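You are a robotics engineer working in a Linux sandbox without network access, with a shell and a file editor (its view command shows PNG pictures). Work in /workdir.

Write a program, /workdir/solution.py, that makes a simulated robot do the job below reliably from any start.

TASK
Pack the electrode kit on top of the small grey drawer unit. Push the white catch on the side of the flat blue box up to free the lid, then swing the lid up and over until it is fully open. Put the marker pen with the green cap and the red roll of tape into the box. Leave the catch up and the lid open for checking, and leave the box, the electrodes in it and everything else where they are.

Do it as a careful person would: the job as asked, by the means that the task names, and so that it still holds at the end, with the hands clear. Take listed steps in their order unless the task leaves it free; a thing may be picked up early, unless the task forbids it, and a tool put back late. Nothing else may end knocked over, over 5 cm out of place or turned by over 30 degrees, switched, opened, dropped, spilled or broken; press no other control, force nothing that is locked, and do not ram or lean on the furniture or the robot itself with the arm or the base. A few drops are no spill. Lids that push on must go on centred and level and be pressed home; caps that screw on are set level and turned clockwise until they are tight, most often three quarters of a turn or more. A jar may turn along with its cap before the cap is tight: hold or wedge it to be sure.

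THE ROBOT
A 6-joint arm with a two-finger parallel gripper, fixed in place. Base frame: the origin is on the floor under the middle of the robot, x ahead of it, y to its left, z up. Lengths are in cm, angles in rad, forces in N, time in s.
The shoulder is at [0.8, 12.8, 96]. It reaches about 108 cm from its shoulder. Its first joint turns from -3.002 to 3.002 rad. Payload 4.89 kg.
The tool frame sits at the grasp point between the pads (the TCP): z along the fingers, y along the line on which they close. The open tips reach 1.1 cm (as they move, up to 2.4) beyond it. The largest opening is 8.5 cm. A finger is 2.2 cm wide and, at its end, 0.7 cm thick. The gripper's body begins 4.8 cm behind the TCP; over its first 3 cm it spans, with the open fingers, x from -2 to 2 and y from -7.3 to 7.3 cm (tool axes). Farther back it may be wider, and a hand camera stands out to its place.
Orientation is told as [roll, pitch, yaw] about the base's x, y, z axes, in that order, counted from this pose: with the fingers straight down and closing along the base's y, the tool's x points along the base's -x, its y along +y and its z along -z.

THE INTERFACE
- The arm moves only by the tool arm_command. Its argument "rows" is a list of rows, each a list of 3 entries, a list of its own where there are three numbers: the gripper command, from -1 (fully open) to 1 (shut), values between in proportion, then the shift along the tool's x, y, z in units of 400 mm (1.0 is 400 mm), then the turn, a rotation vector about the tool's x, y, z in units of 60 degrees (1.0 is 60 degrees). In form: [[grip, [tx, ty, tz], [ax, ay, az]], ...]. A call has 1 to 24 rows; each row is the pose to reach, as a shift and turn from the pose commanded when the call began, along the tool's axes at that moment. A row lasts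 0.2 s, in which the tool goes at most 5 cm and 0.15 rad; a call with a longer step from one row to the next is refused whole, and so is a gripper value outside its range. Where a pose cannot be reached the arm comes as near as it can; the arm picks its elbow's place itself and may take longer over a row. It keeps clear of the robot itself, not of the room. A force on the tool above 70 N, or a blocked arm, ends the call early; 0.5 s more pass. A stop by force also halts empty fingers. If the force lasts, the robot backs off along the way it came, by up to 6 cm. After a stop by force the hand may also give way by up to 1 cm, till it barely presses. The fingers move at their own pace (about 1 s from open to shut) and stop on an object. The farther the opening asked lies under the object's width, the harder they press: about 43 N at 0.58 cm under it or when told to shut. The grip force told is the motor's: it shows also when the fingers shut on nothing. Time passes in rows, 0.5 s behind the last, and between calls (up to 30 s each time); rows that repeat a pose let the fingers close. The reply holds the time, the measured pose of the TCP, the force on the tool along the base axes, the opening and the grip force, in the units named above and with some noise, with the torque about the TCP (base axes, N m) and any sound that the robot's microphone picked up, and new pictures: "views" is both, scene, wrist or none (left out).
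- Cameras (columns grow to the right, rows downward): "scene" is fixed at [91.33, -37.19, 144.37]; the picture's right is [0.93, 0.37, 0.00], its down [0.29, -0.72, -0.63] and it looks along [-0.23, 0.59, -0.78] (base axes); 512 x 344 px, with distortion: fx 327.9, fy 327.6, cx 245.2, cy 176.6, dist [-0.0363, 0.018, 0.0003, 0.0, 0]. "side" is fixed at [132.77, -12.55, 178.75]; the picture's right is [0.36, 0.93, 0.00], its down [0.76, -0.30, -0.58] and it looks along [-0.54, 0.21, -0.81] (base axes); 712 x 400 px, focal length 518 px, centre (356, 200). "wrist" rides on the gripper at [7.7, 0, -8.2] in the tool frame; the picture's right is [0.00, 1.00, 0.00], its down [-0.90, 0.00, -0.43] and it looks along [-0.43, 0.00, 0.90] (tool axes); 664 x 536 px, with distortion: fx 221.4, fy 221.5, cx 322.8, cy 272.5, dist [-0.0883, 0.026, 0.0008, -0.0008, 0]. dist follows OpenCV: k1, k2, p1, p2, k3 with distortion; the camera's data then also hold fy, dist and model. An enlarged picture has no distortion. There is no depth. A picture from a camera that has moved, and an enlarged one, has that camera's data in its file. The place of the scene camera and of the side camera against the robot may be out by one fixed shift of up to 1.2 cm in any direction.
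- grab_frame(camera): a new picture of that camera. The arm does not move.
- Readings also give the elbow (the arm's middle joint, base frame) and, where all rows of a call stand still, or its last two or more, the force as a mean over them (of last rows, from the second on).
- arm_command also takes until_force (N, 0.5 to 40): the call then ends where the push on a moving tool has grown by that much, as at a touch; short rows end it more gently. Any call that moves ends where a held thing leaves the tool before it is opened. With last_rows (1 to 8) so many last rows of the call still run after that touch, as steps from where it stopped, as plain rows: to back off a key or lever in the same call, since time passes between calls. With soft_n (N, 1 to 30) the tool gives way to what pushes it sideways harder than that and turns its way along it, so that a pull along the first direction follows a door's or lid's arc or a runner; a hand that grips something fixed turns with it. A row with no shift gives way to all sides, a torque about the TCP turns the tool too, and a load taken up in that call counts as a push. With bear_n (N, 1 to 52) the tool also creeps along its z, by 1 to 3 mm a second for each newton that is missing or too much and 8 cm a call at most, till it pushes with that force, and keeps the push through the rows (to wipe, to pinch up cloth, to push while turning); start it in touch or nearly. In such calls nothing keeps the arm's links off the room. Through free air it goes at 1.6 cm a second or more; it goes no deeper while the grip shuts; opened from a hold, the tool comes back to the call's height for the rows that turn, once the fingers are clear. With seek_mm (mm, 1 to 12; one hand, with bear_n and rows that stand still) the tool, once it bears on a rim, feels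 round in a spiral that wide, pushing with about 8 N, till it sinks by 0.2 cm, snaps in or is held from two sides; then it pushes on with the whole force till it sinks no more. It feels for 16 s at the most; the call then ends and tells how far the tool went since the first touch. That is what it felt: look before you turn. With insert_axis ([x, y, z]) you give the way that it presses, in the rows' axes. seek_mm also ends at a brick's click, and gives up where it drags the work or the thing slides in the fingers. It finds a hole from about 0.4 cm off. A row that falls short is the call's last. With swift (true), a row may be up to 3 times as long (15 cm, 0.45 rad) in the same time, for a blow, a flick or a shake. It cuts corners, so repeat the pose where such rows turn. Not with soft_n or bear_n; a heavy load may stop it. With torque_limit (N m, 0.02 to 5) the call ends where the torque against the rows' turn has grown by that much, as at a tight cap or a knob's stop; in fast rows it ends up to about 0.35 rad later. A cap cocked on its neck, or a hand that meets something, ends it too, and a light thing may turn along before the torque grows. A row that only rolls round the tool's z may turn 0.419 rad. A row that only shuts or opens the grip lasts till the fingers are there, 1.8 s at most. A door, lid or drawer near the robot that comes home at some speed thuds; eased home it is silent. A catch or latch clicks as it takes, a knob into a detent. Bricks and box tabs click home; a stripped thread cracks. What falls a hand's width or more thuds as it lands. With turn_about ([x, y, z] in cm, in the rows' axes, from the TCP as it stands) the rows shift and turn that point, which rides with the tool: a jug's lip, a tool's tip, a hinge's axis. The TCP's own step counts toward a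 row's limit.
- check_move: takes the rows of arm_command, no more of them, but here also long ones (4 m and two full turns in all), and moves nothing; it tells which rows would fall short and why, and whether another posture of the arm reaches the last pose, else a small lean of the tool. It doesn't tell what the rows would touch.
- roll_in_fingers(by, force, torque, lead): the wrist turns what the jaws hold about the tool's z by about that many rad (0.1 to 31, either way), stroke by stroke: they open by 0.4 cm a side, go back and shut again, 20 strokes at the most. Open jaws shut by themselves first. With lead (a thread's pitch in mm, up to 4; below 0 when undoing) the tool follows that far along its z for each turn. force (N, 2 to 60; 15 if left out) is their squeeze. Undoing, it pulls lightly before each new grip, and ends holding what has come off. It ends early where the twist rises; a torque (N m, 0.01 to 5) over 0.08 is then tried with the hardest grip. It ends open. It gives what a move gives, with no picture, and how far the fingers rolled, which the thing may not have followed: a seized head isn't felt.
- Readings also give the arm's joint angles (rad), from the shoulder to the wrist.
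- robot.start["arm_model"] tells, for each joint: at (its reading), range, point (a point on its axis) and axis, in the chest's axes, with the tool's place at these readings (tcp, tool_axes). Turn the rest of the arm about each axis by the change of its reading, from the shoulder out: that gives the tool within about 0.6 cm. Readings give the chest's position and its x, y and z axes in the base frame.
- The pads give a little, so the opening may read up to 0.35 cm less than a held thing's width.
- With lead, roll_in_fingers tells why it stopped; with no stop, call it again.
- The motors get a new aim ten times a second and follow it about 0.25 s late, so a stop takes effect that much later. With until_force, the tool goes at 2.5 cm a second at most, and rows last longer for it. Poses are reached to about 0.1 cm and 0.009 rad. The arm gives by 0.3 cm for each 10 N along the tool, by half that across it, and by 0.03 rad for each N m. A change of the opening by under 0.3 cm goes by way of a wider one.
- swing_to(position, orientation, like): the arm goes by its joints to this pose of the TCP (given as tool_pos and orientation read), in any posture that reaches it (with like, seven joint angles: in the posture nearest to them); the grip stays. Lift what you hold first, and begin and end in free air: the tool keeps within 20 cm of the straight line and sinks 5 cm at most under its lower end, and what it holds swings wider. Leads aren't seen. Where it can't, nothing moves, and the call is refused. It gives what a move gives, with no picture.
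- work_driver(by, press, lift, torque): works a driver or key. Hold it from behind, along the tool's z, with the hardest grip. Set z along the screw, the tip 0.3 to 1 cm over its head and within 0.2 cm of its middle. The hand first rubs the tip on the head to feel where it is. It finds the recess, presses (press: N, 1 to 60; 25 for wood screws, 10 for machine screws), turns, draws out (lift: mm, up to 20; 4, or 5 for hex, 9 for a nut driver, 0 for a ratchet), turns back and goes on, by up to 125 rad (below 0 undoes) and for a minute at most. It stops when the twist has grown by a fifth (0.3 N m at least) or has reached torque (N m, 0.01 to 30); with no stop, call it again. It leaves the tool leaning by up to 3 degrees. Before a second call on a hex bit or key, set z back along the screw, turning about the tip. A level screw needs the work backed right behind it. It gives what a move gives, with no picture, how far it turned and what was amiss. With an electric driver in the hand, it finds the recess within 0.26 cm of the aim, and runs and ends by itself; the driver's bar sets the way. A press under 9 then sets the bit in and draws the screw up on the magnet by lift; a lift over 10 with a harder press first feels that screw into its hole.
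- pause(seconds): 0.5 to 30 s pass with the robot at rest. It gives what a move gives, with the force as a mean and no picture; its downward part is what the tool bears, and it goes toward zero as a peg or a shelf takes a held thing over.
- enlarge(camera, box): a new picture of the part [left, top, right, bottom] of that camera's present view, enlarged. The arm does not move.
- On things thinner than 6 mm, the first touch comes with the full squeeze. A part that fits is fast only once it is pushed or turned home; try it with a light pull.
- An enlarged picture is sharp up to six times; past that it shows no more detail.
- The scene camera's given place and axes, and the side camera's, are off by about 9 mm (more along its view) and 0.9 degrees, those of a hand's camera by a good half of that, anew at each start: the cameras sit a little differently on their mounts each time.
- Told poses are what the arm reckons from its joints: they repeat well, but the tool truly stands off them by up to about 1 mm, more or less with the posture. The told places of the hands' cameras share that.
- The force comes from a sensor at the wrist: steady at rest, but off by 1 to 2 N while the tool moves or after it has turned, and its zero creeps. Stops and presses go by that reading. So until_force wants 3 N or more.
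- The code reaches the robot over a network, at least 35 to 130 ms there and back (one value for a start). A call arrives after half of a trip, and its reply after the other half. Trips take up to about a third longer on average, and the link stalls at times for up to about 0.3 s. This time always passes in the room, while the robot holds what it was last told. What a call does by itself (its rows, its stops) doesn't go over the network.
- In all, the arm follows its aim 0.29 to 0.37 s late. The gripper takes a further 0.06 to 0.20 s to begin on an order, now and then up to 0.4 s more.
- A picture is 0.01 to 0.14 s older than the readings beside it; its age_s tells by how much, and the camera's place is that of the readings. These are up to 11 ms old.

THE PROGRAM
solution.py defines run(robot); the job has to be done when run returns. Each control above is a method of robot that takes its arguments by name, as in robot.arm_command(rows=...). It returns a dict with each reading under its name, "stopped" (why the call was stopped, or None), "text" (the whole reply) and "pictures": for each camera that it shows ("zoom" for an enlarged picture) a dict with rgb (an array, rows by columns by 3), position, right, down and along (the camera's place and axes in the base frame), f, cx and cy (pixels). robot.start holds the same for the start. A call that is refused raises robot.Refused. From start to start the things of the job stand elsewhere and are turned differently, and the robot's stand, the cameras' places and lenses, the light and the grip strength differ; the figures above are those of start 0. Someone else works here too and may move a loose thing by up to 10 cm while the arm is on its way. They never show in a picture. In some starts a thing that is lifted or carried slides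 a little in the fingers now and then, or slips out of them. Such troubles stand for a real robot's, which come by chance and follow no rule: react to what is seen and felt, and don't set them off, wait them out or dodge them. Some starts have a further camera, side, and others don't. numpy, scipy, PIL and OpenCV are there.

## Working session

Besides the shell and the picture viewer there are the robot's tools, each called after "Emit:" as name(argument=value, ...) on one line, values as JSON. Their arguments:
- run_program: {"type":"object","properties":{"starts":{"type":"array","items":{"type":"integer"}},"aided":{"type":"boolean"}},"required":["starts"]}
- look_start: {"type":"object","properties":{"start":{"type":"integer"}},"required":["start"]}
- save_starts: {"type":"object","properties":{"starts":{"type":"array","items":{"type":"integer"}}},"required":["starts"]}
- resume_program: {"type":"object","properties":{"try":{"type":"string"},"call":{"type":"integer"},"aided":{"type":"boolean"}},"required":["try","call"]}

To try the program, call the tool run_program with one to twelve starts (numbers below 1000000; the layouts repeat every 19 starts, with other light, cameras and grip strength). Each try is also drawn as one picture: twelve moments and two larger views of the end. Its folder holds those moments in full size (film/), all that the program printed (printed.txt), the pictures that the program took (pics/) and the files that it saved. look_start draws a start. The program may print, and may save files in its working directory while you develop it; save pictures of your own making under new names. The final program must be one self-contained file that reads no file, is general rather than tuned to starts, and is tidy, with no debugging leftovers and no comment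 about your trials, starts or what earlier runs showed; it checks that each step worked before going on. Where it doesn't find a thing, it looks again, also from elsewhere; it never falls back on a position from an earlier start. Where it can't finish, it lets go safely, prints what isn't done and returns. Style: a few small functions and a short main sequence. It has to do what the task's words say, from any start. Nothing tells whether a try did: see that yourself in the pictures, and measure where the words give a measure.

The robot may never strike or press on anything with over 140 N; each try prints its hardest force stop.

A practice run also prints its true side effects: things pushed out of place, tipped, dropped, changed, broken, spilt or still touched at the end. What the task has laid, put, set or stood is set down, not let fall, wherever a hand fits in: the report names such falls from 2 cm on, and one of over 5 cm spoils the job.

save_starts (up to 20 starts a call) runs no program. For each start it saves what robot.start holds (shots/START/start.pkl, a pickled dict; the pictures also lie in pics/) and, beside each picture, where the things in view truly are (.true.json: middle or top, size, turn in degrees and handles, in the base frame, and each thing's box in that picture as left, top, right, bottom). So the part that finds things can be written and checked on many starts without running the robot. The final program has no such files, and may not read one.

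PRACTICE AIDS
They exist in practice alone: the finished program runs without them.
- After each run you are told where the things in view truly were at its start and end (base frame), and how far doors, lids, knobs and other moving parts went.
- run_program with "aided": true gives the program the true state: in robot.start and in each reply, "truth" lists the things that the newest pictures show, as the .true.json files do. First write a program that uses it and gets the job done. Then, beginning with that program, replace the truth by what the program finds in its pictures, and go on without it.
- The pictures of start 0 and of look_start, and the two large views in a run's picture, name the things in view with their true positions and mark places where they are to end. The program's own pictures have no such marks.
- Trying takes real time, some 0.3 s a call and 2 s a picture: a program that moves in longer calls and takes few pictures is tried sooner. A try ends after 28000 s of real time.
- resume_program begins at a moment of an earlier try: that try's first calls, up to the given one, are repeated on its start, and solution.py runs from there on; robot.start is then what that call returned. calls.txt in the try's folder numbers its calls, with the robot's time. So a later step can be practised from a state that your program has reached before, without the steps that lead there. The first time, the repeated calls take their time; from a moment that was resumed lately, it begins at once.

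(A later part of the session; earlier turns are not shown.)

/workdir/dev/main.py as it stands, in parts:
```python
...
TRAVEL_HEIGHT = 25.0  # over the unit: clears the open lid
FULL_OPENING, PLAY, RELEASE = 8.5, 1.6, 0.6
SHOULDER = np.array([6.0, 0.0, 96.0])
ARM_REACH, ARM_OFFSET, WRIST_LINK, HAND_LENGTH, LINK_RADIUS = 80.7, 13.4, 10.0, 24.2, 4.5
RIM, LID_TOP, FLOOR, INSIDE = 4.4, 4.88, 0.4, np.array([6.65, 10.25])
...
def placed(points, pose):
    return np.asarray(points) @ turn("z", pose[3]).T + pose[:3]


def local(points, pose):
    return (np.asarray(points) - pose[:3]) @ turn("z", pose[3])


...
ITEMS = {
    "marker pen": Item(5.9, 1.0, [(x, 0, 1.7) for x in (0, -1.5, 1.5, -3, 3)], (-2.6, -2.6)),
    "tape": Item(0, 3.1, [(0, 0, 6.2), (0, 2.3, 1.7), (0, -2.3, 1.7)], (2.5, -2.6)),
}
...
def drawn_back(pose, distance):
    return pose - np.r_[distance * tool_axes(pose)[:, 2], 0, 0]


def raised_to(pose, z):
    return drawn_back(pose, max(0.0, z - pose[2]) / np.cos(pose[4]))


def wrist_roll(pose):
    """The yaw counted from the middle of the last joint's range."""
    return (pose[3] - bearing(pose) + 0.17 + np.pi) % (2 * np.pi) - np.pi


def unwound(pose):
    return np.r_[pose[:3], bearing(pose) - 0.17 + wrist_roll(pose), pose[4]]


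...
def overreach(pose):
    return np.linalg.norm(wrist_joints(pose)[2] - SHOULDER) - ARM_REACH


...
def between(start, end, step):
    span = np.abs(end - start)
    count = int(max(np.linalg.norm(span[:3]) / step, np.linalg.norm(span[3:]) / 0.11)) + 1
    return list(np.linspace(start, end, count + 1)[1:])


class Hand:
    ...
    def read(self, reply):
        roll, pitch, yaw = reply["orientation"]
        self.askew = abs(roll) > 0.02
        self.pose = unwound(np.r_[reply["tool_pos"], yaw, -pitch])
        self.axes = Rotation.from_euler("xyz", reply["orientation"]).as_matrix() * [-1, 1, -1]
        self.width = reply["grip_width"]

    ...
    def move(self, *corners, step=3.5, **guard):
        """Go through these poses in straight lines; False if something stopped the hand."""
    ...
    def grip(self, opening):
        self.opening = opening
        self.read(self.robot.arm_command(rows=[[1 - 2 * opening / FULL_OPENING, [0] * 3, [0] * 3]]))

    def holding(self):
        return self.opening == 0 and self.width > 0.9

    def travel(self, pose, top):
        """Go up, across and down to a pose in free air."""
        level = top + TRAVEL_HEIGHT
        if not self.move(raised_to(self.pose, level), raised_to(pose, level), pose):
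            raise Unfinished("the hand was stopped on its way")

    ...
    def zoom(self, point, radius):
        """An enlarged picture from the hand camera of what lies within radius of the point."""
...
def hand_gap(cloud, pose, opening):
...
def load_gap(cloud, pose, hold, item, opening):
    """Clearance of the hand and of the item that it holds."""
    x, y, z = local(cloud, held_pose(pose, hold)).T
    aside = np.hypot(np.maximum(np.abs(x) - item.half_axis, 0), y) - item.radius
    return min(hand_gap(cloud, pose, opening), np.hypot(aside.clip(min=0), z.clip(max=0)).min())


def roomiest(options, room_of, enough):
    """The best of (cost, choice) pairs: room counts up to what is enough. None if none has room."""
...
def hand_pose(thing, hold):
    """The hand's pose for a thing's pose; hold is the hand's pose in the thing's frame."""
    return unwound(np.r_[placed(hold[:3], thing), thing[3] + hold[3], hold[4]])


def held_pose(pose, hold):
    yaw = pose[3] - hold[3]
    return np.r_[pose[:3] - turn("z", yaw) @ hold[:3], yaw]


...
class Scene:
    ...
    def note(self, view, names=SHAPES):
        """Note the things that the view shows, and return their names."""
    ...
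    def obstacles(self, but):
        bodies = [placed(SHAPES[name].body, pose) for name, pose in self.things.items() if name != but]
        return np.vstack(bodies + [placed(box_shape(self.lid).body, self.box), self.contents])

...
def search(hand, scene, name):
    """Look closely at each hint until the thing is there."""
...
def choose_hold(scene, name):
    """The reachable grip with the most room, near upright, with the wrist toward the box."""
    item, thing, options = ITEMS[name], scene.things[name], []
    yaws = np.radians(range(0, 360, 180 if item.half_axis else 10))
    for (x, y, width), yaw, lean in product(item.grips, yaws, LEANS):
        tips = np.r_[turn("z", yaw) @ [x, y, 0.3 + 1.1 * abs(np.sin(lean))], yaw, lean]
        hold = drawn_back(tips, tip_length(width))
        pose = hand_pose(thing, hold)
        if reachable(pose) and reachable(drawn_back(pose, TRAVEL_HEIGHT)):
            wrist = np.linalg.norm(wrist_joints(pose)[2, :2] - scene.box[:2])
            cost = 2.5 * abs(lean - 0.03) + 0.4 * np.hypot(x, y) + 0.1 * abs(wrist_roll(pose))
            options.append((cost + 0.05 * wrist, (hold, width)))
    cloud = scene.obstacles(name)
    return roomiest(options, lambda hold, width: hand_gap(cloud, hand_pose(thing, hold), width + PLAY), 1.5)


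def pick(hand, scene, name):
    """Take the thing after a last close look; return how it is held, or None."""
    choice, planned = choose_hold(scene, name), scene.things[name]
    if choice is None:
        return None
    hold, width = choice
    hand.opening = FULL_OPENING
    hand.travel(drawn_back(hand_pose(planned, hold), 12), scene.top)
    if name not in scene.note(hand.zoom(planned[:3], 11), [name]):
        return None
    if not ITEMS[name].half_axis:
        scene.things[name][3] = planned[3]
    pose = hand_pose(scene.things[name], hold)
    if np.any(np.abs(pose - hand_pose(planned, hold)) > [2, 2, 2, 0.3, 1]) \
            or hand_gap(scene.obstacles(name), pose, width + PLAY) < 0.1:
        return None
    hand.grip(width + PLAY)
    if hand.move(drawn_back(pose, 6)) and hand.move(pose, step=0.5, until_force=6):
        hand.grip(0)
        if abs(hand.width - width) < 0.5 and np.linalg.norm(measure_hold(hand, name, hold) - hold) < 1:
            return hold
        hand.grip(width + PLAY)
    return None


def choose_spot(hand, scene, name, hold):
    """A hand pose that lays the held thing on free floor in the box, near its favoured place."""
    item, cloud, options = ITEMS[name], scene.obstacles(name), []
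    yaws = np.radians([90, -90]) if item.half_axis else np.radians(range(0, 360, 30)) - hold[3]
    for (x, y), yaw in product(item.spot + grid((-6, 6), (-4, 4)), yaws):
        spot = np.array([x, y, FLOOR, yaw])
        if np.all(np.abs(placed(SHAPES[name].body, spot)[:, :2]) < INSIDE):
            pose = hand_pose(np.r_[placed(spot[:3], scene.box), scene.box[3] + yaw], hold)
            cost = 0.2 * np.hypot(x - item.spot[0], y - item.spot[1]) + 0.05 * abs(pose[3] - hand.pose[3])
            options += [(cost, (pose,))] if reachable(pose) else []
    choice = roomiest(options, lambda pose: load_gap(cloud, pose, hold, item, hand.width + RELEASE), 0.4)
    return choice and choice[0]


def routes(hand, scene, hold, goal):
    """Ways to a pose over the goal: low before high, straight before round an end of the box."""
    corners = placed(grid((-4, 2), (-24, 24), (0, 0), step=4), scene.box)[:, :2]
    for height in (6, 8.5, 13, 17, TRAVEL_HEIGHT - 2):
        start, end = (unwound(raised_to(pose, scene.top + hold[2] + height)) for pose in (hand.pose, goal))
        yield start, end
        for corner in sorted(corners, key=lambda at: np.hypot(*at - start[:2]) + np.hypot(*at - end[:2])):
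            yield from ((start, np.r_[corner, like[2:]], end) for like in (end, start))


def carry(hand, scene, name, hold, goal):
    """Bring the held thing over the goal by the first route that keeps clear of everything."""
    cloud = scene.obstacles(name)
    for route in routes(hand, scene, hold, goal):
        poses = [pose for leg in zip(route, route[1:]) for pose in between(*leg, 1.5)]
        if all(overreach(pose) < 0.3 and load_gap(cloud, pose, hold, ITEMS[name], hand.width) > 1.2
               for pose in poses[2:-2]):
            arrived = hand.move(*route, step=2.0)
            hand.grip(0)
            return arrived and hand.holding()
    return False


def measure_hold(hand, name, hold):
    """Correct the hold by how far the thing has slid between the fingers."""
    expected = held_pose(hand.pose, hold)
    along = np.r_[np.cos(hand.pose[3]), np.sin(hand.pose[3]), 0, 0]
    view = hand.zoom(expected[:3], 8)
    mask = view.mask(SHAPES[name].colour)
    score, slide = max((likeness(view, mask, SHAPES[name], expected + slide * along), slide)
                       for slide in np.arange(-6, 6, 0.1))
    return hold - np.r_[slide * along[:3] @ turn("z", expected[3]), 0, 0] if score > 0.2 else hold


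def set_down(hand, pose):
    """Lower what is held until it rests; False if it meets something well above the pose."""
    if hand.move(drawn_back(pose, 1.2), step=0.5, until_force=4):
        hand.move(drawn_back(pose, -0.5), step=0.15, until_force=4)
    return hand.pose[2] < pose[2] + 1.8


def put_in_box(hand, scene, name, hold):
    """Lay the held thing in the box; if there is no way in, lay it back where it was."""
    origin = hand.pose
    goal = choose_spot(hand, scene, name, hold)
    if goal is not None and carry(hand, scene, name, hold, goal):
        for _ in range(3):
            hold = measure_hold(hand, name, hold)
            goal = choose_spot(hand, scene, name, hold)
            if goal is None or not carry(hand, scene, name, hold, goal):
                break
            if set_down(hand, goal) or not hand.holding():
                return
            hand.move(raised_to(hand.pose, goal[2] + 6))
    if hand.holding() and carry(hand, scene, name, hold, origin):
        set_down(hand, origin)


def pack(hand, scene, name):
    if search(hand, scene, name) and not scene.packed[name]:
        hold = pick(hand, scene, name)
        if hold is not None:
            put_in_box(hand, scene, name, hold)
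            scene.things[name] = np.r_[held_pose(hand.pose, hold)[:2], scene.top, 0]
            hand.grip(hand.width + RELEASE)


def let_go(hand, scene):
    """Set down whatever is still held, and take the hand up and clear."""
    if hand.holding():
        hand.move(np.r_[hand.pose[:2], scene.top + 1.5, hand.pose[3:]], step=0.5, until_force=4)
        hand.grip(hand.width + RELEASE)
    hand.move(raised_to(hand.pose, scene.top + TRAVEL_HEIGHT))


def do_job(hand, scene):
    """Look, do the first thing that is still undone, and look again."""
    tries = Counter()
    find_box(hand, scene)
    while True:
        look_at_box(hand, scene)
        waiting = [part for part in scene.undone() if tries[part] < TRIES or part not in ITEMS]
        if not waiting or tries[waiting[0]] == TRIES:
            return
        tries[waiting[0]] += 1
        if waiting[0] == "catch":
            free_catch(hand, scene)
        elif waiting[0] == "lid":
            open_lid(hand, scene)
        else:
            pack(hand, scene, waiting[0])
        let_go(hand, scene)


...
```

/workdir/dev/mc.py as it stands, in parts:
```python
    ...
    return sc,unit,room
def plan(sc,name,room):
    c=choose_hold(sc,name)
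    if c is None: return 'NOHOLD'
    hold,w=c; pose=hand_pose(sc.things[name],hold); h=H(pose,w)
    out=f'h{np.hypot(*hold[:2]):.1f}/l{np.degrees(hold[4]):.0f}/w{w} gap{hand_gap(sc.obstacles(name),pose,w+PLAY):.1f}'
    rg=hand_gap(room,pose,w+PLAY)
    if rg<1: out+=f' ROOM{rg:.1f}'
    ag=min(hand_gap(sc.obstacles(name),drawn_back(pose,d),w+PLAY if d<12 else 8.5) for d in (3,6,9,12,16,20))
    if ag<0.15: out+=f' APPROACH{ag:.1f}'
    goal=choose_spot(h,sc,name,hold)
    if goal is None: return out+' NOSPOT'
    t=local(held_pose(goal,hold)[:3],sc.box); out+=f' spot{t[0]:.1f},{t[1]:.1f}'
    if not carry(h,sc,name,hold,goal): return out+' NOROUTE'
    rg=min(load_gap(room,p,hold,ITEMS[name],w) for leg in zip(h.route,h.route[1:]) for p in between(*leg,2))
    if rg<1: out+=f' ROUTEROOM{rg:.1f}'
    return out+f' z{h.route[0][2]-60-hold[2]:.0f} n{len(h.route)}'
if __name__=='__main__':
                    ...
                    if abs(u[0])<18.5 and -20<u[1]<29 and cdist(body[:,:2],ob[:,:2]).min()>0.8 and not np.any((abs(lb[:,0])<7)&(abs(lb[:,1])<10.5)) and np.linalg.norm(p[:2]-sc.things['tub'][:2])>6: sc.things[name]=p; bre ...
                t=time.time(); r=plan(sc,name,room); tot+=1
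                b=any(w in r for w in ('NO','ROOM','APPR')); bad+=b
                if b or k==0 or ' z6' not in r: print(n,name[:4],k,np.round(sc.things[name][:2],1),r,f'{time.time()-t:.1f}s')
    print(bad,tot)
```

```bash
cd /workdir && cp dev/main.py dev/main_v2.py && python3 - <<'E'
s=open('dev/main.py').read()
def rep(a,b):
    global s
    assert s.count(a)==1,(s.count(a),a)
    s=s.replace(a,b)
rep("FULL_OPENING, PLAY, RELEASE = 8.5, 1.6, 0.6\n","FULL_OPENING, RELEASE = 8.5, 0.7\nPLAYS = 1.6, RELEASE, -1.0  # room asked for round a grip; with the last the fingers may brush past\n")
rep('''def wrist_roll(pose):''','''def above(pose, height):
    return pose + [0, 0, height, 0, 0]


def wrist_roll(pose):''')
a=s.index("    cloud = scene.obstacles(name)\n    return roomiest(options, lambda hold, width"); b=s.index("def choose_spot(")
s=s[:a]+'''    cloud = scene.obstacles(name)
    for play in PLAYS:
        choice = roomiest(options, lambda hold, width: hand_gap(cloud, hand_pose(thing, hold), width + play), 1.5)
        if choice:
            return (*choice, play)
    return None


def pick(hand, scene, name):
    """Take the thing after a last close look; return how it is held, or None."""
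    choice, planned = choose_hold(scene, name), scene.things[name]
    if choice is None:
        return None
    hold, width, play = choice
    hand.opening = FULL_OPENING
    hand.travel(drawn_back(hand_pose(planned, hold), 12), scene.top)
    if name not in scene.note(hand.zoom(planned[:3], 11), [name]):
        return None
    if not ITEMS[name].half_axis:
        scene.things[name][3] = planned[3]
    pose = hand_pose(scene.things[name], hold)
    if np.any(np.abs(pose - hand_pose(planned, hold)) > [2, 2, 2, 0.3, 1]) \\
            or hand_gap(scene.obstacles(name), pose, width + play - 0.3) < 0.1:
        return None
    opening = width + max(play, RELEASE)
    hand.grip(opening)
    if hand.move(drawn_back(pose, 6)) and hand.move(pose, step=0.5, until_force=6):
        hand.grip(0)
        if abs(hand.width - width) < 0.5 and np.linalg.norm(measure_hold(hand, name, hold) - hold) < 1:
            return hold
        hand.grip(opening)
    return None


'''+s[b:]
a=s.index("def routes("); b=s.index("def measure_hold(")
s=s[:a]+'''def routes(hand, scene, hold, goal):
    """Ways to a pose over the goal: low before high, short before long, round either end of the lid."""
    detours = [placed([(x, y, 0) for x in xs], scene.box)[:, :2]
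               for xs in ((-4,), (2,), (10, 0), (16, 0)) for y in range(-24, 25, 4)]
    detours.sort(key=lambda via: np.hypot(*np.diff([hand.pose[:2], *via, goal[:2]], axis=0).T).sum())
    for height in (6, 8.5, 13, 17, TRAVEL_HEIGHT - 2):
        level = scene.top + hold[2] + height
        start, end = unwound(raised_to(hand.pose, level)), above(goal, level - goal[2])
        yield start, end
        for via, like in product(detours, (end, start)):
            yield start, *(np.r_[corner, like[2:]] for corner in via), end


def carry(hand, scene, name, hold, goal):
    """Bring the held thing just over the goal by the first route that keeps clear of everything."""
    cloud = scene.obstacles(name)
    for route in routes(hand, scene, hold, goal):
        poses = [pose for leg in zip(route, route[1:]) for pose in between(*leg, 1.5)]
        if all(overreach(pose) < 0.3 and load_gap(cloud, pose, hold, ITEMS[name], hand.width) > 1.2
               for pose in poses[2:-2]):
            return hand.move(*route, above(goal, RIM + 0.3), step=2.0) and hand.holding()
    return False


'''+s[b:]
a=s.index("def set_down("); b=s.index("def do_job(")
s=s[:a]+'''def set_down(hand, pose):
    """Lower what is held until it rests; False if it meets something well above the pose."""
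    if hand.move(above(pose, 1.2), step=0.5, until_force=4):
        hand.move(above(pose, -0.5), step=0.15, until_force=4)
    return hand.pose[2] < pose[2] + 1.8


def put_in_box(hand, scene, name, hold):
    """Lay the held thing in the box; if there is no way in, bring it back to where it was."""
    origin = hand.pose
    for _ in range(4):
        goal = choose_spot(hand, scene, name, hold)
        if goal is None or not carry(hand, scene, name, hold, goal):
            break
        planned, hold = hold, measure_hold(hand, name, hold)
        if np.linalg.norm(hold - planned) < 0.6 and set_down(hand, goal):
            return hand.grip(hand.width + RELEASE)
    hand.grip(0)
    if hand.holding():
        carry(hand, scene, name, hold, origin)


def pack(hand, scene, name):
    if search(hand, scene, name) and not scene.packed[name]:
        hold = pick(hand, scene, name)
        if hold is not None:
            put_in_box(hand, scene, name, hold)
            x, y, _, yaw = held_pose(hand.pose, hold)
            scene.things[name] = np.array([x, y, scene.top, yaw])


def let_go(hand, scene):
    """Set down whatever is still held, and take the hand up and clear."""
    if hand.holding():
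        hand.move(above(hand.pose, scene.top + 1.5 - hand.pose[2]), step=0.3, until_force=4)
        hand.grip(hand.width + RELEASE)
    hand.move(raised_to(hand.pose, scene.top + TRAVEL_HEIGHT))


'''+s[b:]
open('dev/main.py','w').write(s)
m=open('dev/mc.py').read()
m=m.replace("hold,w=c;","hold,w,PLAY=c;").replace("/w{w} gap","/w{w}/p{PLAY} gap").replace("n{len(h.route)}","n{len(h.route)-1}").replace("if b or k==0 or ' z6' not in r","if b or ' z6' not in r and ' z8' not in r and ' z9' not in r or '/p1.6' not in r")
open('dev/mc.py','w').write(m)
E
cd dev && (OMP_NUM_THREADS=1 python3 mc.py 6 1 0 1 2 3 4 5 6 7 8 > mc_a.txt 2>&1 & OMP_NUM_THREADS=1 python3 mc.py 6 1 9 10 11 12 13 14 15 16 17 18 > mc_b.txt 2>&1; wait); cat mc_a.txt mc_b.txt
```

```text
2 mark 1 [60.8  3.4] h0.6/l-14/w1.7/p-1.0 gap0.3 spot-2.1,-2.6 z8 n2 0.5s
3 tape 0 [97.4  8.6] h2.4/l-14/w1.7/p1.6 gap1.3 spot2.5,-2.6 z13 n4 1.8s
3 tape 1 [103.4  13.2] h2.5/l-21/w1.7/p1.6 gap0.4 spot2.5,-2.6 z13 n4 3.0s
3 tape 2 [95.8 14.1] h0.2/l-7/w6.2/p1.6 gap1.4 spot2.0,-2.6 z13 n4 2.1s
3 tape 3 [101.    1.6] NOHOLD 0.5s
3 tape 4 [103.8  10.2] h2.5/l-21/w1.7/p1.6 gap0.8 spot2.5,-2.6 z13 n4 2.9s
3 tape 5 [100.3  14.2] h2.4/l-14/w1.7/p1.6 gap1.1 spot2.5,-2.6 z13 n4 2.6s
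1 108
9 tape 1 [ 93.2 -20. ] h0.0/l0/w6.2/p1.6 gap4.5 spot2.5,-2.6 z13 n2 1.7s
9 tape 2 [ 98.  -12.1] h0.7/l21/w6.2/p1.6 gap1.3 spot2.5,-2.6 z13 n2 1.4s
10 tape 0 [ 48.3 -80.5] h2.3/l7/w1.7/p1.6 gap0.9 spot2.5,-2.6 z13 n3 1.7s
10 tape 1 [ 53.7 -74.1] h2.3/l-7/w1.7/p1.6 gap0.8 spot2.5,-2.6 z13 n3 1.9s
10 tape 2 [ 55.2 -75.4] h2.3/l7/w1.7/p1.6 gap1.6 spot2.5,-2.6 z13 n3 1.7s
10 tape 3 [ 53.3 -77.7] h2.3/l7/w1.7/p1.6 gap1.9 ROOM-0.4 spot2.5,-2.6 z13 n3 1.9s
10 tape 4 [ 54.1 -79.8] h0.2/l7/w6.2/p1.6 gap2.0 spot2.5,-2.6 z13 n3 1.3s
10 tape 5 [ 55.5 -83. ] h2.4/l14/w1.7/p1.6 gap1.6 spot2.5,-2.6 z13 n3 1.4s
15 tape 0 [ 85.1 -12. ] h0.0/l0/w6.2/p1.6 gap2.3 spot2.5,-2.6 z13 n2 1.9s
15 tape 2 [88.7 -7.3] h0.7/l21/w6.2/p1.6 gap1.6 spot2.5,-2.6 z13 n2 1.6s
16 tape 1 [94.2 -9.7] h0.4/l14/w6.2/p1.6 gap1.5 spot2.5,-2.6 z13 n2 1.6s
16 tape 3 [ 91.3 -12.1] h0.0/l0/w6.2/p1.6 gap1.5 spot2.5,-2.6 z13 n2 1.4s
16 tape 4 [ 89.8 -12.4] h0.0/l0/w6.2/p1.6 gap1.9 spot2.5,-2.6 z13 n2 1.4s
16 tape 5 [ 89.4 -13.1] h0.0/l0/w6.2/p1.6 gap1.5 spot2.5,-2.6 z13 n2 1.4s
17 mark 3 [78.2  3.9] h1.5/l0/w1.7/p-1.0 gap0.2 spot-2.1,-2.6 z6 n2 0.4s
17 tape 5 [ 92.5 -14. ] h0.0/l0/w6.2/p1.6 gap1.9 spot2.5,-2.6 z13 n2 1.5s
18 mark 4 [68.4  1.9] NOHOLD 0.4s
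2 120
```

```bash
cd /workdir && cat > dev/drop.py <<'E'


# ---- development: put the marker down close along the box wall, and let the tape go on the way
import os as _os
_rng=np.random.default_rng(int.from_bytes(_os.urandom(4),'big'))
_DROP={n:_rng.uniform(0.0,0.6) for n in ITEMS}
_carry0=carry
def carry(hand, scene, name, hold, goal):
    if name in _DROP and name=='marker pen':
        _DROP.pop(name); d=_rng.uniform(2.7,3.9)
        spot=np.r_[placed([0,-10.5-d,0],scene.box),scene.box[3]]
        g=min((hand_pose(spot+[0,0,0,a],hold) for a in (0,np.pi)),key=lambda p:abs(p[3]-hand.pose[3]))
        hand.move(above(hand.pose,9),above(g,9),above(g,2)); set_down(hand,g); hand.grip(2.2); hand.move(above(g,9)); hand.grip(0)
        _TXT.append(f'DROP {name} d={d:.1f}')
        return False
    if name in _DROP:
        d=_DROP.pop(name); real=hand.move
        def move(*route, **k):
            del hand.move
            legs=[(i,p) for i,leg in enumerate(zip(route,route[1:])) for p in between(*leg,0.3)]
            i,p=legs[int(d*len(legs))]
            real(*route[:i+1],p,step=2.0); hand.grip(min(8.5,hand.width+1.5)); hand.grip(0)
            _TXT.append(f'DROP {name} d={d:.1f}')
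            return False
        hand.move=move
    return _carry0(hand, scene, name, hold, goal)
E
cat dev/main.py dev/drop.py dev/shim.py > solution.py && python3 -c "import solution"
```

```text
(no output)
```

Emit:
run_program(starts=[3,8,12,14,18], aided=true)

```text
start 3: the program ran to its end; ended at 353 s after 173 calls; force stops 0; side effects: insulating tape was dropped, not set down; insulating tape was let fall 10 cm into its place; picture: runs/016_start3/film.png
truly, at the start (base frame, cm): electrode box catch middle [75.2, 33.0, 65.6], turned to -0.0 degrees (shut 0.0, open 90.0); electrode box lid middle [76.2, 23.2, 64.6], turned to -0.0 degrees (shut 0.0, open 105.0); marker pen middle [59.0, 7.1, 60.9], turned -45.0 degrees; electrode box middle [75.7, 23.7, 62.5], turned 47.0 degrees; insulating tape middle [97.4, 8.6, 60.9], turned 153.0 degrees
truly, at the end (base frame, cm): electrode box catch middle [75.8, 33.5, 65.6], turned to 88.7 degrees (shut 0.0, open 90.0); electrode box lid middle [83.4, 16.8, 71.4], turned to 105.0 degrees (shut 0.0, open 105.0); marker pen middle [73.0, 23.3, 61.3], turned 46.0 degrees; electrode box middle [76.1, 23.8, 62.5], turned 46.0 degrees; insulating tape middle [80.6, 11.4, 60.9], turned -28.0 degrees; snap electrode middle [80.9, 27.8, 60.8], turned 46.0 degrees; snap electrode middle [78.5, 29.8, 60.8], turned 46.0 degrees; snap electrode middle [83.3, 25.8, 60.8], turned 46.0 degrees; snap electrode middle [80.6, 31.0, 60.8], turned 46.0 degrees; snap electrode middle [83.0, 29.0, 60.8], turned 46.0 degrees; snap electrode middle [85.4, 27.0, 60.8], turned 46.0 degrees; stapler arm middle [97.4, 23.9, 64.1], turned to -0.0 degrees (shut 0.0, open 9.0); lid middle [90.4, -0.1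, 70.6], turned -45.0 degrees; stapler middle [97.5, 24.0, 61.6], turned -135.0 degrees; washing soda tub middle [90.4, -0.1, 65.4], turned -45.0 degrees; top drawer unit drawer middle [81.5, 8.0, 50.3], slid to 0.0 (shut 0.0, open 45.5)
truly, parts that move: electrode box catch turns from 0 (shut) to 90 (open) degrees: -0 at the start, -0 to 88.7 on the way, 88.7 at the end; electrode box lid turns from 0 (shut) to 105 (open) degrees: -0 at the start, -0 to 105 on the way, 105 at the end; stapler arm turns from 0 (shut) to 9 (open) degrees: -0 at the start, -0 to -0 on the way, -0 at the end; top drawer unit drawer slides from 0 (shut) to 455 (open) mm: 0 at the start, 0 to 0 on the way, 0 at the end; middle drawer unit drawer slides from 0 (shut) to 455 (open) mm: 0 at the start, 0 to 0 on the way, 0 at the end
Not done: the tape is not in the box.

start 8: the program ran to its end; ended at 238 s after 113 calls; force stops 0; side effects: none; picture: runs/016_start8/film.png
truly, at the start (base frame, cm): electrode box catch middle [84.8, 34.9, 65.6], turned to -0.0 degrees (shut 0.0, open 90.0); electrode box lid middle [85.8, 25.0, 64.6], turned to -0.0 degrees (shut 0.0, open 105.0); marker pen middle [68.1, 12.9, 60.9], turned 73.0 degrees; electrode box middle [85.3, 25.5, 62.5], turned 47.0 degrees; insulating tape middle [83.1, -11.7, 60.9], turned -37.0 degrees
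truly, at the end (base frame, cm): electrode box catch middle [85.1, 34.5, 65.6], turned to 88.2 degrees (shut 0.0, open 90.0); electrode box lid middle [93.4, 18.1, 71.4], turned to 105.0 degrees (shut 0.0, open 105.0); marker pen middle [82.9, 24.2, 61.2], turned 48.0 degrees; electrode box middle [85.8, 24.8, 62.5], turned 48.0 degrees; insulating tape middle [86.6, 20.9, 61.3], turned -51.0 degrees; snap electrode middle [90.4, 29.1, 60.8], turned 48.0 degrees; snap electrode middle [87.9, 31.0, 60.8], turned 48.0 degrees; snap electrode middle [92.9, 27.2, 60.8], turned 48.0 degrees; stapler arm middle [100.2, 19.6, 64.1], turned to -0.0 degrees (shut 0.0, open 9.0); snap electrode middle [90.0, 32.3, 60.8], turned 48.0 degrees; snap electrode middle [92.5, 30.3, 60.8], turned 48.0 degrees; snap electrode middle [94.9, 28.4, 60.8], turned 48.0 degrees; stapler middle [100.3, 19.7, 61.6], turned -135.0 degrees; lid middle [93.3, -4.3, 70.6], turned -45.0 degrees; washing soda tub middle [93.3, -4.3, 65.4], turned -45.0 degrees; top drawer unit drawer middle [88.6, 8.0, 50.3], slid to 0.0 (shut 0.0, open 45.5)
truly, parts that move: electrode box catch turns from 0 (shut) to 90 (open) degrees: -0 at the start, -0 to 88.2 on the way, 88.2 at the end; electrode box lid turns from 0 (shut) to 105 (open) degrees: -0 at the start, -0 to 105 on the way, 105 at the end; stapler arm turns from 0 (shut) to 9 (open) degrees: -0 at the start, -0 to -0 on the way, -0 at the end; top drawer unit drawer slides from 0 (shut) to 455 (open) mm: 0 at the start, 0 to 0 on the way, 0 at the end; middle drawer unit drawer slides from 0 (shut) to 455 (open) mm: 0 at the start, 0 to 0 on the way, 0 at the end; left supply cupboard door turns from 0 (shut) to 108 (open) degrees: 0 at the start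, 0 to 0 on the way, 0 at the end
Done: the catch and the lid are open, and the marker pen and the tape are in the box.

start 12: the program ran to its end; ended at 205 s after 100 calls; force stops 0; side effects: none; picture: runs/016_start12/film.png
truly, at the start (base frame, cm): electrode box catch middle [81.8, 27.3, 65.6], turned to -0.0 degrees (shut 0.0, open 90.0); electrode box lid middle [83.6, 17.5, 64.6], turned to -0.0 degrees (shut 0.0, open 105.0); marker pen middle [73.4, 3.1, 60.9], turned 167.0 degrees; electrode box middle [83.0, 18.0, 62.5], turned 51.0 degrees; insulating tape middle [86.3, -11.9, 60.9], turned 7.0 degrees
truly, at the end (base frame, cm): electrode box catch middle [82.2, 27.1, 65.6], turned to 88.5 degrees (shut 0.0, open 90.0); electrode box lid middle [91.5, 11.3, 71.4], turned to 105.0 degrees (shut 0.0, open 105.0); marker pen middle [80.5, 16.5, 61.3], turned 52.0 degrees; electrode box middle [83.6, 17.5, 62.5], turned 52.0 degrees; insulating tape middle [84.3, 13.4, 61.3], turned -23.0 degrees; lid middle [94.3, 3.8, 70.6], turned -45.0 degrees; snap electrode middle [87.8, 22.1, 60.8], turned 52.0 degrees; snap electrode middle [85.3, 23.8, 60.8], turned 52.0 degrees; snap electrode middle [90.4, 20.3, 60.8], turned 52.0 degrees; snap electrode middle [87.2, 25.2, 60.8], turned 52.0 degrees; snap electrode middle [89.8, 23.4, 60.8], turned 52.0 degrees; snap electrode middle [92.4, 21.7, 60.8], turned 52.0 degrees; washing soda tub middle [94.3, 3.8, 65.4], turned -45.0 degrees; stapler arm middle [101.3, 27.8, 64.1], turned to -0.0 degrees (shut 0.0, open 9.0); stapler middle [101.4, 27.9, 61.6], turned -135.0 degrees; top drawer unit drawer middle [85.0, 11.5, 50.3], slid to 0.0 (shut 0.0, open 45.5)
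truly, parts that move: electrode box catch turns from 0 (shut) to 90 (open) degrees: -0 at the start, -0 to 88.5 on the way, 88.5 at the end; electrode box lid turns from 0 (shut) to 105 (open) degrees: -0 at the start, -0 to 105 on the way, 105 at the end; stapler arm turns from 0 (shut) to 9 (open) degrees: -0 at the start, -0 to -0 on the way, -0 at the end; top drawer unit drawer slides from 0 (shut) to 455 (open) mm: 0 at the start, 0 to 0 on the way, 0 at the end; middle drawer unit drawer slides from 0 (shut) to 455 (open) mm: 0 at the start, 0 to 0 on the way, 0 at the end; left supply cupboard door turns from 0 (shut) to 108 (open) degrees: 0 at the start, 0 to 0 on the way, 0 at the end
Done: the catch and the lid are open, and the marker pen and the tape are in the box.

start 14: the program ran to its end; ended at 259 s after 122 calls; force stops 0; side effects: none; picture: runs/016_start14/film.png
truly, at the start (base frame, cm): electrode box catch middle [86.8, 32.7, 65.6], turned to -0.0 degrees (shut 0.0, open 90.0); electrode box lid middle [86.0, 22.8, 64.6], turned to -0.0 degrees (shut 0.0, open 105.0); marker pen middle [83.7, -11.2, 60.9], turned 135.0 degrees; electrode box middle [85.6, 23.3, 62.5], turned 37.0 degrees; insulating tape middle [91.7, -7.3, 60.9], turned 175.0 degrees
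truly, at the end (base frame, cm): electrode box catch middle [87.6, 32.8, 65.6], turned to 88.6 degrees (shut 0.0, open 90.0); electrode box lid middle [92.4, 15.1, 71.4], turned to 105.0 degrees (shut 0.0, open 105.0); marker pen middle [83.2, 23.2, 61.3], turned -143.0 degrees; electrode box middle [86.4, 23.2, 62.5], turned 37.0 degrees; insulating tape middle [86.3, 19.4, 61.3], turned 77.0 degrees; snap electrode middle [91.7, 26.4, 60.8], turned 37.0 degrees; snap electrode middle [89.7, 28.8, 60.8], turned 37.0 degrees; snap electrode middle [93.7, 24.0, 60.8], turned 37.0 degrees; snap electrode middle [91.9, 29.6, 60.8], turned 37.0 degrees; snap electrode middle [94.0, 27.2, 60.8], turned 37.0 degrees; snap electrode middle [96.0, 24.8, 60.8], turned 37.0 degrees; lid middle [101.2, 3.6, 70.6], turned -45.0 degrees; stapler arm middle [108.2, 27.5, 64.1], turned to -0.0 degrees (shut 0.0, open 9.0); washing soda tub middle [101.2, 3.6, 65.4], turned -45.0 degrees; stapler middle [108.3, 27.6, 61.6], turned -135.0 degrees; top drawer unit drawer middle [88.6, 8.0, 50.3], slid to 0.0 (shut 0.0, open 45.5)
truly, parts that move: electrode box catch turns from 0 (shut) to 90 (open) degrees: -0 at the start, -0 to 88.6 on the way, 88.6 at the end; electrode box lid turns from 0 (shut) to 105 (open) degrees: -0 at the start, -0 to 105 on the way, 105 at the end; stapler arm turns from 0 (shut) to 9 (open) degrees: -0 at the start, -0 to -0 on the way, -0 at the end; top drawer unit drawer slides from 0 (shut) to 455 (open) mm: 0 at the start, 0 to 0 on the way, 0 at the end; middle drawer unit drawer slides from 0 (shut) to 455 (open) mm: 0 at the start, 0 to 0 on the way, 0 at the end; left supply cupboard door turns from 0 (shut) to 108 (open) degrees: 0 at the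 start, 0 to 0 on the way, 0 at the end
Done: the catch and the lid are open, and the marker pen and the tape are in the box.

start 18: the program ran to its end; ended at 966 s after 524 calls; force stops 0; side effects: insulating tape on the floor; picture: runs/016_start18/film.png
truly, at the start (base frame, cm): electrode box catch middle [78.8, 21.9, 65.6], turned to -0.0 degrees (shut 0.0, open 90.0); electrode box lid middle [77.4, 12.1, 64.6], turned to -0.0 degrees (shut 0.0, open 105.0); marker pen middle [66.7, -2.2, 60.9], turned 131.0 degrees; electrode box middle [77.1, 12.7, 62.5], turned 33.0 degrees; insulating tape middle [82.7, -14.8, 60.9], turned -31.0 degrees
truly, at the end (base frame, cm): electrode box catch middle [79.4, 21.5, 65.6], turned to 87.7 degrees (shut 0.0, open 90.0); electrode box lid middle [83.2, 3.5, 71.4], turned to 105.0 degrees (shut 0.0, open 105.0); marker pen middle [74.6, 12.0, 61.3], turned 34.0 degrees; electrode box middle [77.6, 11.9, 62.5], turned 34.0 degrees; snap electrode middle [83.1, 14.9, 60.8], turned 34.0 degrees; snap electrode middle [81.2, 17.4, 60.8], turned 34.0 degrees; snap electrode middle [85.0, 12.4, 60.8], turned 34.0 degrees; snap electrode middle [83.5, 18.1, 60.8], turned 34.0 degrees; snap electrode middle [85.5, 15.6, 60.8], turned 34.0 degrees; snap electrode middle [87.4, 13.1, 60.8], turned 34.0 degrees; lid middle [94.0, -8.5, 70.6], turned -45.0 degrees; stapler arm middle [101.0, 15.5, 64.1], turned to -0.0 degrees (shut 0.0, open 9.0); washing soda tub middle [94.0, -8.5, 65.4], turned -45.0 degrees; stapler middle [101.1, 15.6, 61.6], turned -135.0 degrees; top drawer unit drawer middle [85.0, 4.4, 50.3], slid to 0.0 (shut 0.0, open 45.5)
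truly, parts that move: electrode box catch turns from 0 (shut) to 90 (open) degrees: -0 at the start, -0 to 87.7 on the way, 87.7 at the end; electrode box lid turns from 0 (shut) to 105 (open) degrees: -0 at the start, -0 to 105 on the way, 105 at the end; stapler arm turns from 0 (shut) to 9 (open) degrees: -0 at the start, -0 to -0 on the way, -0 at the end; top drawer unit drawer slides from 0 (shut) to 455 (open) mm: 0 at the start, 0 to 0 on the way, 0 at the end; middle drawer unit drawer slides from 0 (shut) to 455 (open) mm: 0 at the start, 0 to 0 on the way, 0 at the end; left supply cupboard door turns from 0 (shut) to 108 (open) degrees: 0 at the start, 0 to 0 on the way, 0 at the end
Not done: the tape is not in the box.
```

```bash
cd /workdir && python3 dev/rep.py 016 | cut -c1-300; for s in 3 8 12 14 18; do echo == $s; grep "TRUTH marker\|TRUTH insul\|^pick\|^choose_hold\|DROP" runs/016_start$s/log.txt | cut -c1-100 | awk '{k=$0; sub(/ [0-9.]+s$/,"",k); if(k!=p[1] && k!=p[2] && k!=p[3]) print k; p[3]=p[2];p[2]=p[1];p[1]=k}' | grep -B1 -A2 DROP | head -12; done
```

```text
016_start12 0/-2 0/90 105/88 105/88 105/86 105/86 105/90 | mark:ok carry:False mark:ok tape:ok carry:False tape:ok
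016_start14 0/-4 0/90 102/90 102/88 105/84 105/88 102/88 102/88 102/90 | mark:ok carry:False #57:stopped in row 14: the force on the tool changed by as much as was as mark:MISS mark:MISS mark:ok tape:ok carry:False tape:ok
016_start18 0/-2 0/90 102/88 102/86 105/86 105/86 102/90 102/90 102/90 102/90 102/86 102/88 102/90 | mark:ok carry:False mark:ok tape:ok #78:heard: thud, thud'] carry:False search:False search:False search:False search:False search:False search:False search:False
016_start3 0/-2 0/88 102/86 102/90 102/90 102/90 105/84 102/90 102/88 102/88 102/88 102/88 102/88 | mark:ok carry:False mark:ok slid0.3 tape:-0.97,-2.16,lean-0.24 carry:False choose_hold:None tape:MISS choose_hold:None tape:MISS choose_hold:None tape:MISS choose_hold:None tape:MISS choose_hold:None 
016_start8 0/0 0/88 102/88 102/88 105/88 102/88 102/88 102/88 | mark:MISS mark:ok carry:False mark:ok tape:0.22,-0.04,lean0.12 carry:False tape:-0.22,-0.04,lean0.12 slid0.4
== 3
      TRUTH marker pen [67.6, 13.1, 60.9] -42.0 0
DROP marker pen d=2.7
choose_hold ['marker pen'] [[0.0, 0.0, 2.69, 0.0, 0.0], 1.7, -1.0]
      TRUTH marker pen [67.6, 13.0, 60.9] -42.0 1
--
      TRUTH insulating tape [80.6, 11.4, 60.9] -28.0 180
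DROP tape d=0.2
choose_hold ['tape'] None
pick ['tape'] None
== 8
      TRUTH marker pen [76.9, 13.8, 60.8] 138.0 54
DROP marker pen d=3.8
choose_hold ['marker pen'] [[0.0, 0.0, 2.69, 3.14, 0.0], 1.7, 0.7]
pick ['marker pen'] [0.0, 0.0, 2.69, 3.14, 0.0]
--
      TRUTH insulating tape [80.7, 7.8, 60.9] -21.0 0
DROP tape d=0.5
choose_hold ['tape'] [[-0.22, -0.04, 2.24, 0.17, 0.12], 6.2, 1.6]
pick ['tape'] [-0.22, -0.04, 2.24, 0.17, 0.12]
== 12
      TRUTH marker pen [75.7, 6.5, 60.9] 142.0 1
DROP marker pen d=3.0
choose_hold ['marker pen'] [[0.0, 0.0, 2.69, 3.14, 0.0], 1.7, -1.0]
      TRUTH marker pen [75.7, 6.4, 60.9] 141.0 0
--
      TRUTH insulating tape [84.4, -10.4, 60.9] -1.0 0
DROP tape d=0.1
choose_hold ['tape'] [[0.0, 0.0, 2.12, 5.76, 0.0], 6.2, 1.6]
      TRUTH insulating tape [84.4, -10.5, 61.0] -1.0 0
== 14
      TRUTH marker pen [76.1, 14.6, 60.9] 127.0 0
DROP marker pen d=2.9
choose_hold ['marker pen'] [[0.0, 0.0, 2.69, 3.14, 0.0], 1.7, -1.0]
pick ['marker pen'] None
--
      TRUTH insulating tape [71.2, 10.1, 60.9] 130.0 0
DROP tape d=0.6
choose_hold ['tape'] [[0.0, 0.0, 2.12, 6.11, 0.0], 6.2, 1.6]
      TRUTH insulating tape [71.1, 10.3, 61.0] 130.0 0
== 18
      TRUTH marker pen [66.9, 3.8, 60.9] 124.0 1
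DROP marker pen d=2.9
choose_hold ['marker pen'] [[0.0, 0.0, 2.69, 3.14, 0.0], 1.7, -1.0]
      TRUTH marker pen [66.9, 3.9, 60.9] 124.0 0
--
      TRUTH insulating tape [48.3, -5.3, 0.9] -51.0 0
DROP tape d=0.5
```

```bash
cd /workdir && grep -v "^   find" runs/016_start18/log.txt | cut -c1-130 | awk "/choose_spot \['tape/{f=1} f" | sed -n 1,8p; cd dev && python3 - <<'E'
m=open('mc.py').read()
m=m.replace("def plan(sc,name,room):","def plan(sc,name,room,unit):").replace("r=plan(sc,name,room);","r=plan(sc,name,room,unit);")
m=m.replace("    return out+f' z{","    u=local([held_pose(p,hold)[:3] for leg in zip(h.route,h.route[1:]) for p in between(*leg,1)],unit); e=np.min([21-abs(u[:,0]),u[:,1]+22],axis=0)\n    if e.min()<3 and e.min()<e[0]-1: out+=f' EDGE{e.min():.1f}'\n    return out+f' z{")
m=m.replace("('NO','ROOM','APPR')","('NO','ROOM','APPR','EDGE')")
open('mc.py','w').write(m)
E
(OMP_NUM_THREADS=1 python3 mc.py 4 1 0 1 2 3 4 5 6 7 8 > mc_a.txt 2>&1 & OMP_NUM_THREADS=1 python3 mc.py 4 1 9 10 11 12 13 14 15 16 17 18 > mc_b.txt 2>&1; wait); cat mc_a.txt mc_b.txt | grep "EDGE\|^[0-9]* [0-9]*$"
```

```text
choose_spot ['tape'] [77.33, 7.93, 62.54, -0.98, 0.0] 0.7s
      TRUTH insulating tape [63.1, -2.1, 67.1] -74.0 1
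    #77 t157.0 n20 [63.18, -2.13, 68.3] [0.003, -0.977] F[-0.1, 0.2, 2.6] w6.08  
      TRUTH insulating tape [53.1, -6.4, 3.3] 127.0 64
    #78 t158.2 n1 [63.18, -2.14, 68.3] [0.004, -0.986] F[-0.3, -0.1, 2.7] w7.6  ['heard: thud, thud']
      TRUTH insulating tape [48.3, -5.3, 0.9] -51.0 0
    #79 t160.0 n1 [63.13, -2.12, 68.3] [0.004, -0.986] F[0.1, 0.0, 2.1] w0.0  
DROP tape d=0.5
7 mark 0 [62.5  4.1] h0.0/l0/w1.7/p1.6 gap4.6 spot-2.1,-2.6 EDGE-6.0 z6 n3 0.3s
7 mark 1 [64.7  9.3] h0.6/l14/w1.7/p1.6 gap1.5 spot-2.1,-2.6 EDGE-6.5 z6 n3 0.3s
7 mark 2 [66.5  2.3] h0.0/l0/w1.7/p1.6 gap4.8 spot-2.1,-2.6 EDGE-6.0 z6 n3 0.3s
7 mark 3 [68.7  4.2] h0.0/l0/w1.7/p1.6 gap1.9 spot-2.1,-2.6 EDGE-9.6 z6 n3 0.3s
6 72
18 mark 3 [74.5 -6.4] h0.9/l21/w1.7/p1.6 gap2.3 spot-2.1,-2.6 EDGE-1.1 z6 n3 0.3s
18 tape 0 [ 82.7 -14.8] h0.0/l0/w6.2/p1.6 gap2.0 spot2.5,-2.6 EDGE-0.9 z6 n4 1.2s
18 tape 1 [ 82.4 -19.8] h0.0/l0/w6.2/p1.6 gap3.0 spot2.5,-2.6 EDGE0.3 z6 n4 1.3s
18 tape 2 [ 82.8 -20. ] h0.0/l0/w6.2/p1.6 gap2.9 spot2.5,-2.6 EDGE0.3 z6 n4 1.3s
18 tape 3 [74.9 -9. ] h0.2/l7/w6.2/p1.6 gap1.7 spot2.5,-2.6 EDGE0.4 z6 n4 1.2s
6 80
```

```bash
cd /workdir && python3 - <<'E'
s=open('dev/main.py').read()
a=s.index("def routes("); b=s.index("def carry(")
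s=s[:a]+'''def routes(hand, scene, hold, goal):
    """Ways to a pose over the goal, straight or round an end of the lid; the low and short first."""
    def effort(way):
        height, via = way
        return 2.5 * height + np.hypot(*np.diff([hand.pose[:2], *via, goal[:2]], axis=0).T).sum()

    detours = [placed([(x, y, 0) for x in xs], scene.box)[:, :2]
               for xs in ((-4,), (2,), (10, 2), (16, 2)) for y in np.arange(-23.5, 24, 2.5)]
    for height, via in sorted(product((6, 8.5, 13, 17, TRAVEL_HEIGHT - 2), [[]] + detours), key=effort):
        level = scene.top + hold[2] + height
        start, end = unwound(raised_to(hand.pose, level)), above(goal, level - goal[2])
        for like in (end, start):
            yield start, *(np.r_[corner, like[2:]] for corner in via), end


'''+s[b:]
open('dev/main.py','w').write(s)
E
cd dev; (OMP_NUM_THREADS=1 python3 mc.py 4 1 0 1 2 3 4 5 6 7 8 > mc_a.txt 2>&1 & OMP_NUM_THREADS=1 python3 mc.py 4 1 9 10 11 12 13 14 15 16 17 18 > mc_b.txt 2>&1; wait); cat mc_a.txt mc_b.txt
```

```text
3 tape 0 [97.4  8.6] h2.4/l-14/w1.7/p1.6 gap1.3 spot2.5,-2.6 z23 n2 2.0s
3 tape 1 [101.5   4.5] NOHOLD 0.5s
3 tape 2 [91.9 10.5] h2.3/l0/w1.7/p1.6 gap1.1 spot2.5,-2.6 z23 n2 3.2s
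3 tape 3 [102.8  15. ] NOHOLD 0.4s
4 mark 2 [83.1 -3.5] h0.0/l0/w1.7/p-1.0 gap0.2 spot-2.1,-2.6 z6 n2 0.3s
2 72
9 tape 0 [ 89.9 -15.9] h0.0/l0/w6.2/p1.6 gap2.0 spot2.5,-2.6 z13 n2 1.4s
9 tape 1 [ 96.7 -16.9] h0.2/l7/w6.2/p1.6 gap1.7 spot2.5,-2.6 z13 n2 1.4s
9 tape 2 [ 97.8 -15.5] h0.4/l14/w6.2/p1.6 gap2.0 spot2.5,-2.6 z13 n2 1.3s
9 tape 3 [ 95.1 -18.3] h0.2/l7/w6.2/p1.6 gap3.2 spot2.5,-2.6 z13 n2 1.2s
10 tape 0 [ 48.3 -80.5] h2.3/l7/w1.7/p1.6 gap0.9 spot2.5,-2.6 z13 n3 1.6s
10 tape 1 [ 56.2 -81.2] h0.4/l-14/w6.2/p1.6 gap1.9 spot2.5,-2.6 z13 n3 1.3s
10 tape 2 [ 51.6 -84.6] h0.7/l21/w6.2/p1.6 gap2.2 spot2.5,-2.6 z13 n3 1.4s
10 tape 3 [ 56.4 -76.7] h2.4/l14/w1.7/p1.6 gap1.5 ROOM0.2 spot2.5,-2.6 z13 n3 1.5s
15 tape 0 [ 85.1 -12. ] h0.0/l0/w6.2/p1.6 gap2.3 spot2.5,-2.6 z13 n2 1.4s
15 tape 1 [91.3 -7.3] h0.7/l21/w6.2/p1.6 gap1.7 spot2.5,-2.6 z13 n2 1.5s
15 tape 2 [86.8 -8.2] h0.4/l14/w6.2/p1.6 gap1.9 spot2.5,-2.6 z13 n2 1.5s
16 mark 1 [67.3 11.2] h0.6/l-14/w1.7/p-1.0 gap0.2 spot-2.1,-2.6 z8 n2 0.6s
16 tape 1 [ 91.2 -10.1] h0.4/l14/w6.2/p1.6 gap1.6 spot2.5,-2.6 z13 n2 1.3s
16 tape 3 [ 89.5 -13.6] h0.0/l0/w6.2/p1.6 gap1.8 spot2.5,-2.6 z13 n2 1.4s
18 mark 3 [74.5 -6.4] h0.9/l21/w1.7/p1.6 gap2.3 spot-2.1,-2.6 EDGE1.8 z6 n3 0.4s
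18 tape 0 [ 82.7 -14.8] h0.0/l0/w6.2/p1.6 gap2.0 spot2.5,-2.6 EDGE0.5 z6 n4 1.5s
18 tape 1 [ 82.4 -19.8] h0.0/l0/w6.2/p1.6 gap3.0 spot2.5,-2.6 EDGE0.5 z6 n4 2.0s
18 tape 2 [ 82.8 -20. ] h0.0/l0/w6.2/p1.6 gap2.9 spot2.5,-2.6 EDGE0.5 z6 n4 1.8s
18 tape 3 [74.9 -9. ] h0.2/l7/w6.2/p1.6 gap1.7 spot2.5,-2.6 EDGE1.9 z6 n4 1.3s
6 80
```

```bash
cd /workdir && sed -i 's/return 2.5 \* height + np.hypot/return 3.5 * height + np.hypot/' dev/main.py && python3 - <<'E'
import re,glob
rows=[]
for f in sorted(glob.glob('/workdir/runs/01[0-6]*/log.txt')):
    L=open(f).read().split('\n'); sc={'tub':[], 'sta':[], 'mar':[], 'tap':[]}
    for l in L:
        if l.startswith("choose_hold ['tape"): break
        m=re.match(r'\s+find (\w+) (\d+) ([\d.]+)',l)
        if m:
            k={'yellow':'tub','green':'mar'}.get(m.group(1)) or ({'48':'tap'}.get(m.group(2),'sta') if m.group(1)=='red' else None)
            if k: sc[k].append(float(m.group(3)))
    rows.append((f.split('/')[-2],sc))
for k in ('tub','sta'):
    v=sorted((max(s[k] or [0]),s[k][:1],n) for n,s in rows); print(k,v[:8])
    print(k,'first',sorted((s[k][0],n) for n,s in rows if s[k])[:10])
E
cd dev; OMP_NUM_THREADS=1 python3 mc.py 1 1 3 7 9 18
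```

```text
tub [(0.78, [0.78], '014_start63'), (0.8, [0.74], '015_start4'), (0.8, [0.79], '014_start64'), (0.8, [0.8], '014_start58'), (0.81, [0.81], '010_start10'), (0.82, [0.74], '010_start4'), (0.82, [0.75], '014_start61'), (0.82, [0.82], '010_start5')]
tub first [(0.74, '010_start4'), (0.74, '015_start4'), (0.75, '014_start61'), (0.78, '014_start63'), (0.79, '014_start64'), (0.8, '014_start58'), (0.81, '010_start10'), (0.82, '010_start5'), (0.82, '011_start9'), (0.82, '012_start29')]
sta [(0.93, [0.93], '010_start4'), (0.93, [0.93], '011_start8'), (0.93, [0.93], '014_start61'), (0.93, [0.93], '015_start8'), (0.93, [0.93], '016_start8'), (0.94, [0.94], '010_start5'), (0.94, [0.94], '010_start7'), (0.94, [0.94], '011_start11')]
sta first [(0.93, '010_start4'), (0.93, '011_start8'), (0.93, '014_start61'), (0.93, '015_start8'), (0.93, '016_start8'), (0.94, '010_start3'), (0.94, '010_start5'), (0.94, '010_start7'), (0.94, '011_start11'), (0.94, '011_start13')]
3 tape 0 [97.4  8.6] h2.4/l-14/w1.7/p1.6 gap1.3 spot2.5,-2.6 z13 n4 2.3s
18 tape 0 [ 82.7 -14.8] h0.0/l0/w6.2/p1.6 gap2.0 spot2.5,-2.6 EDGE0.5 z6 n4 1.5s
1 8
```

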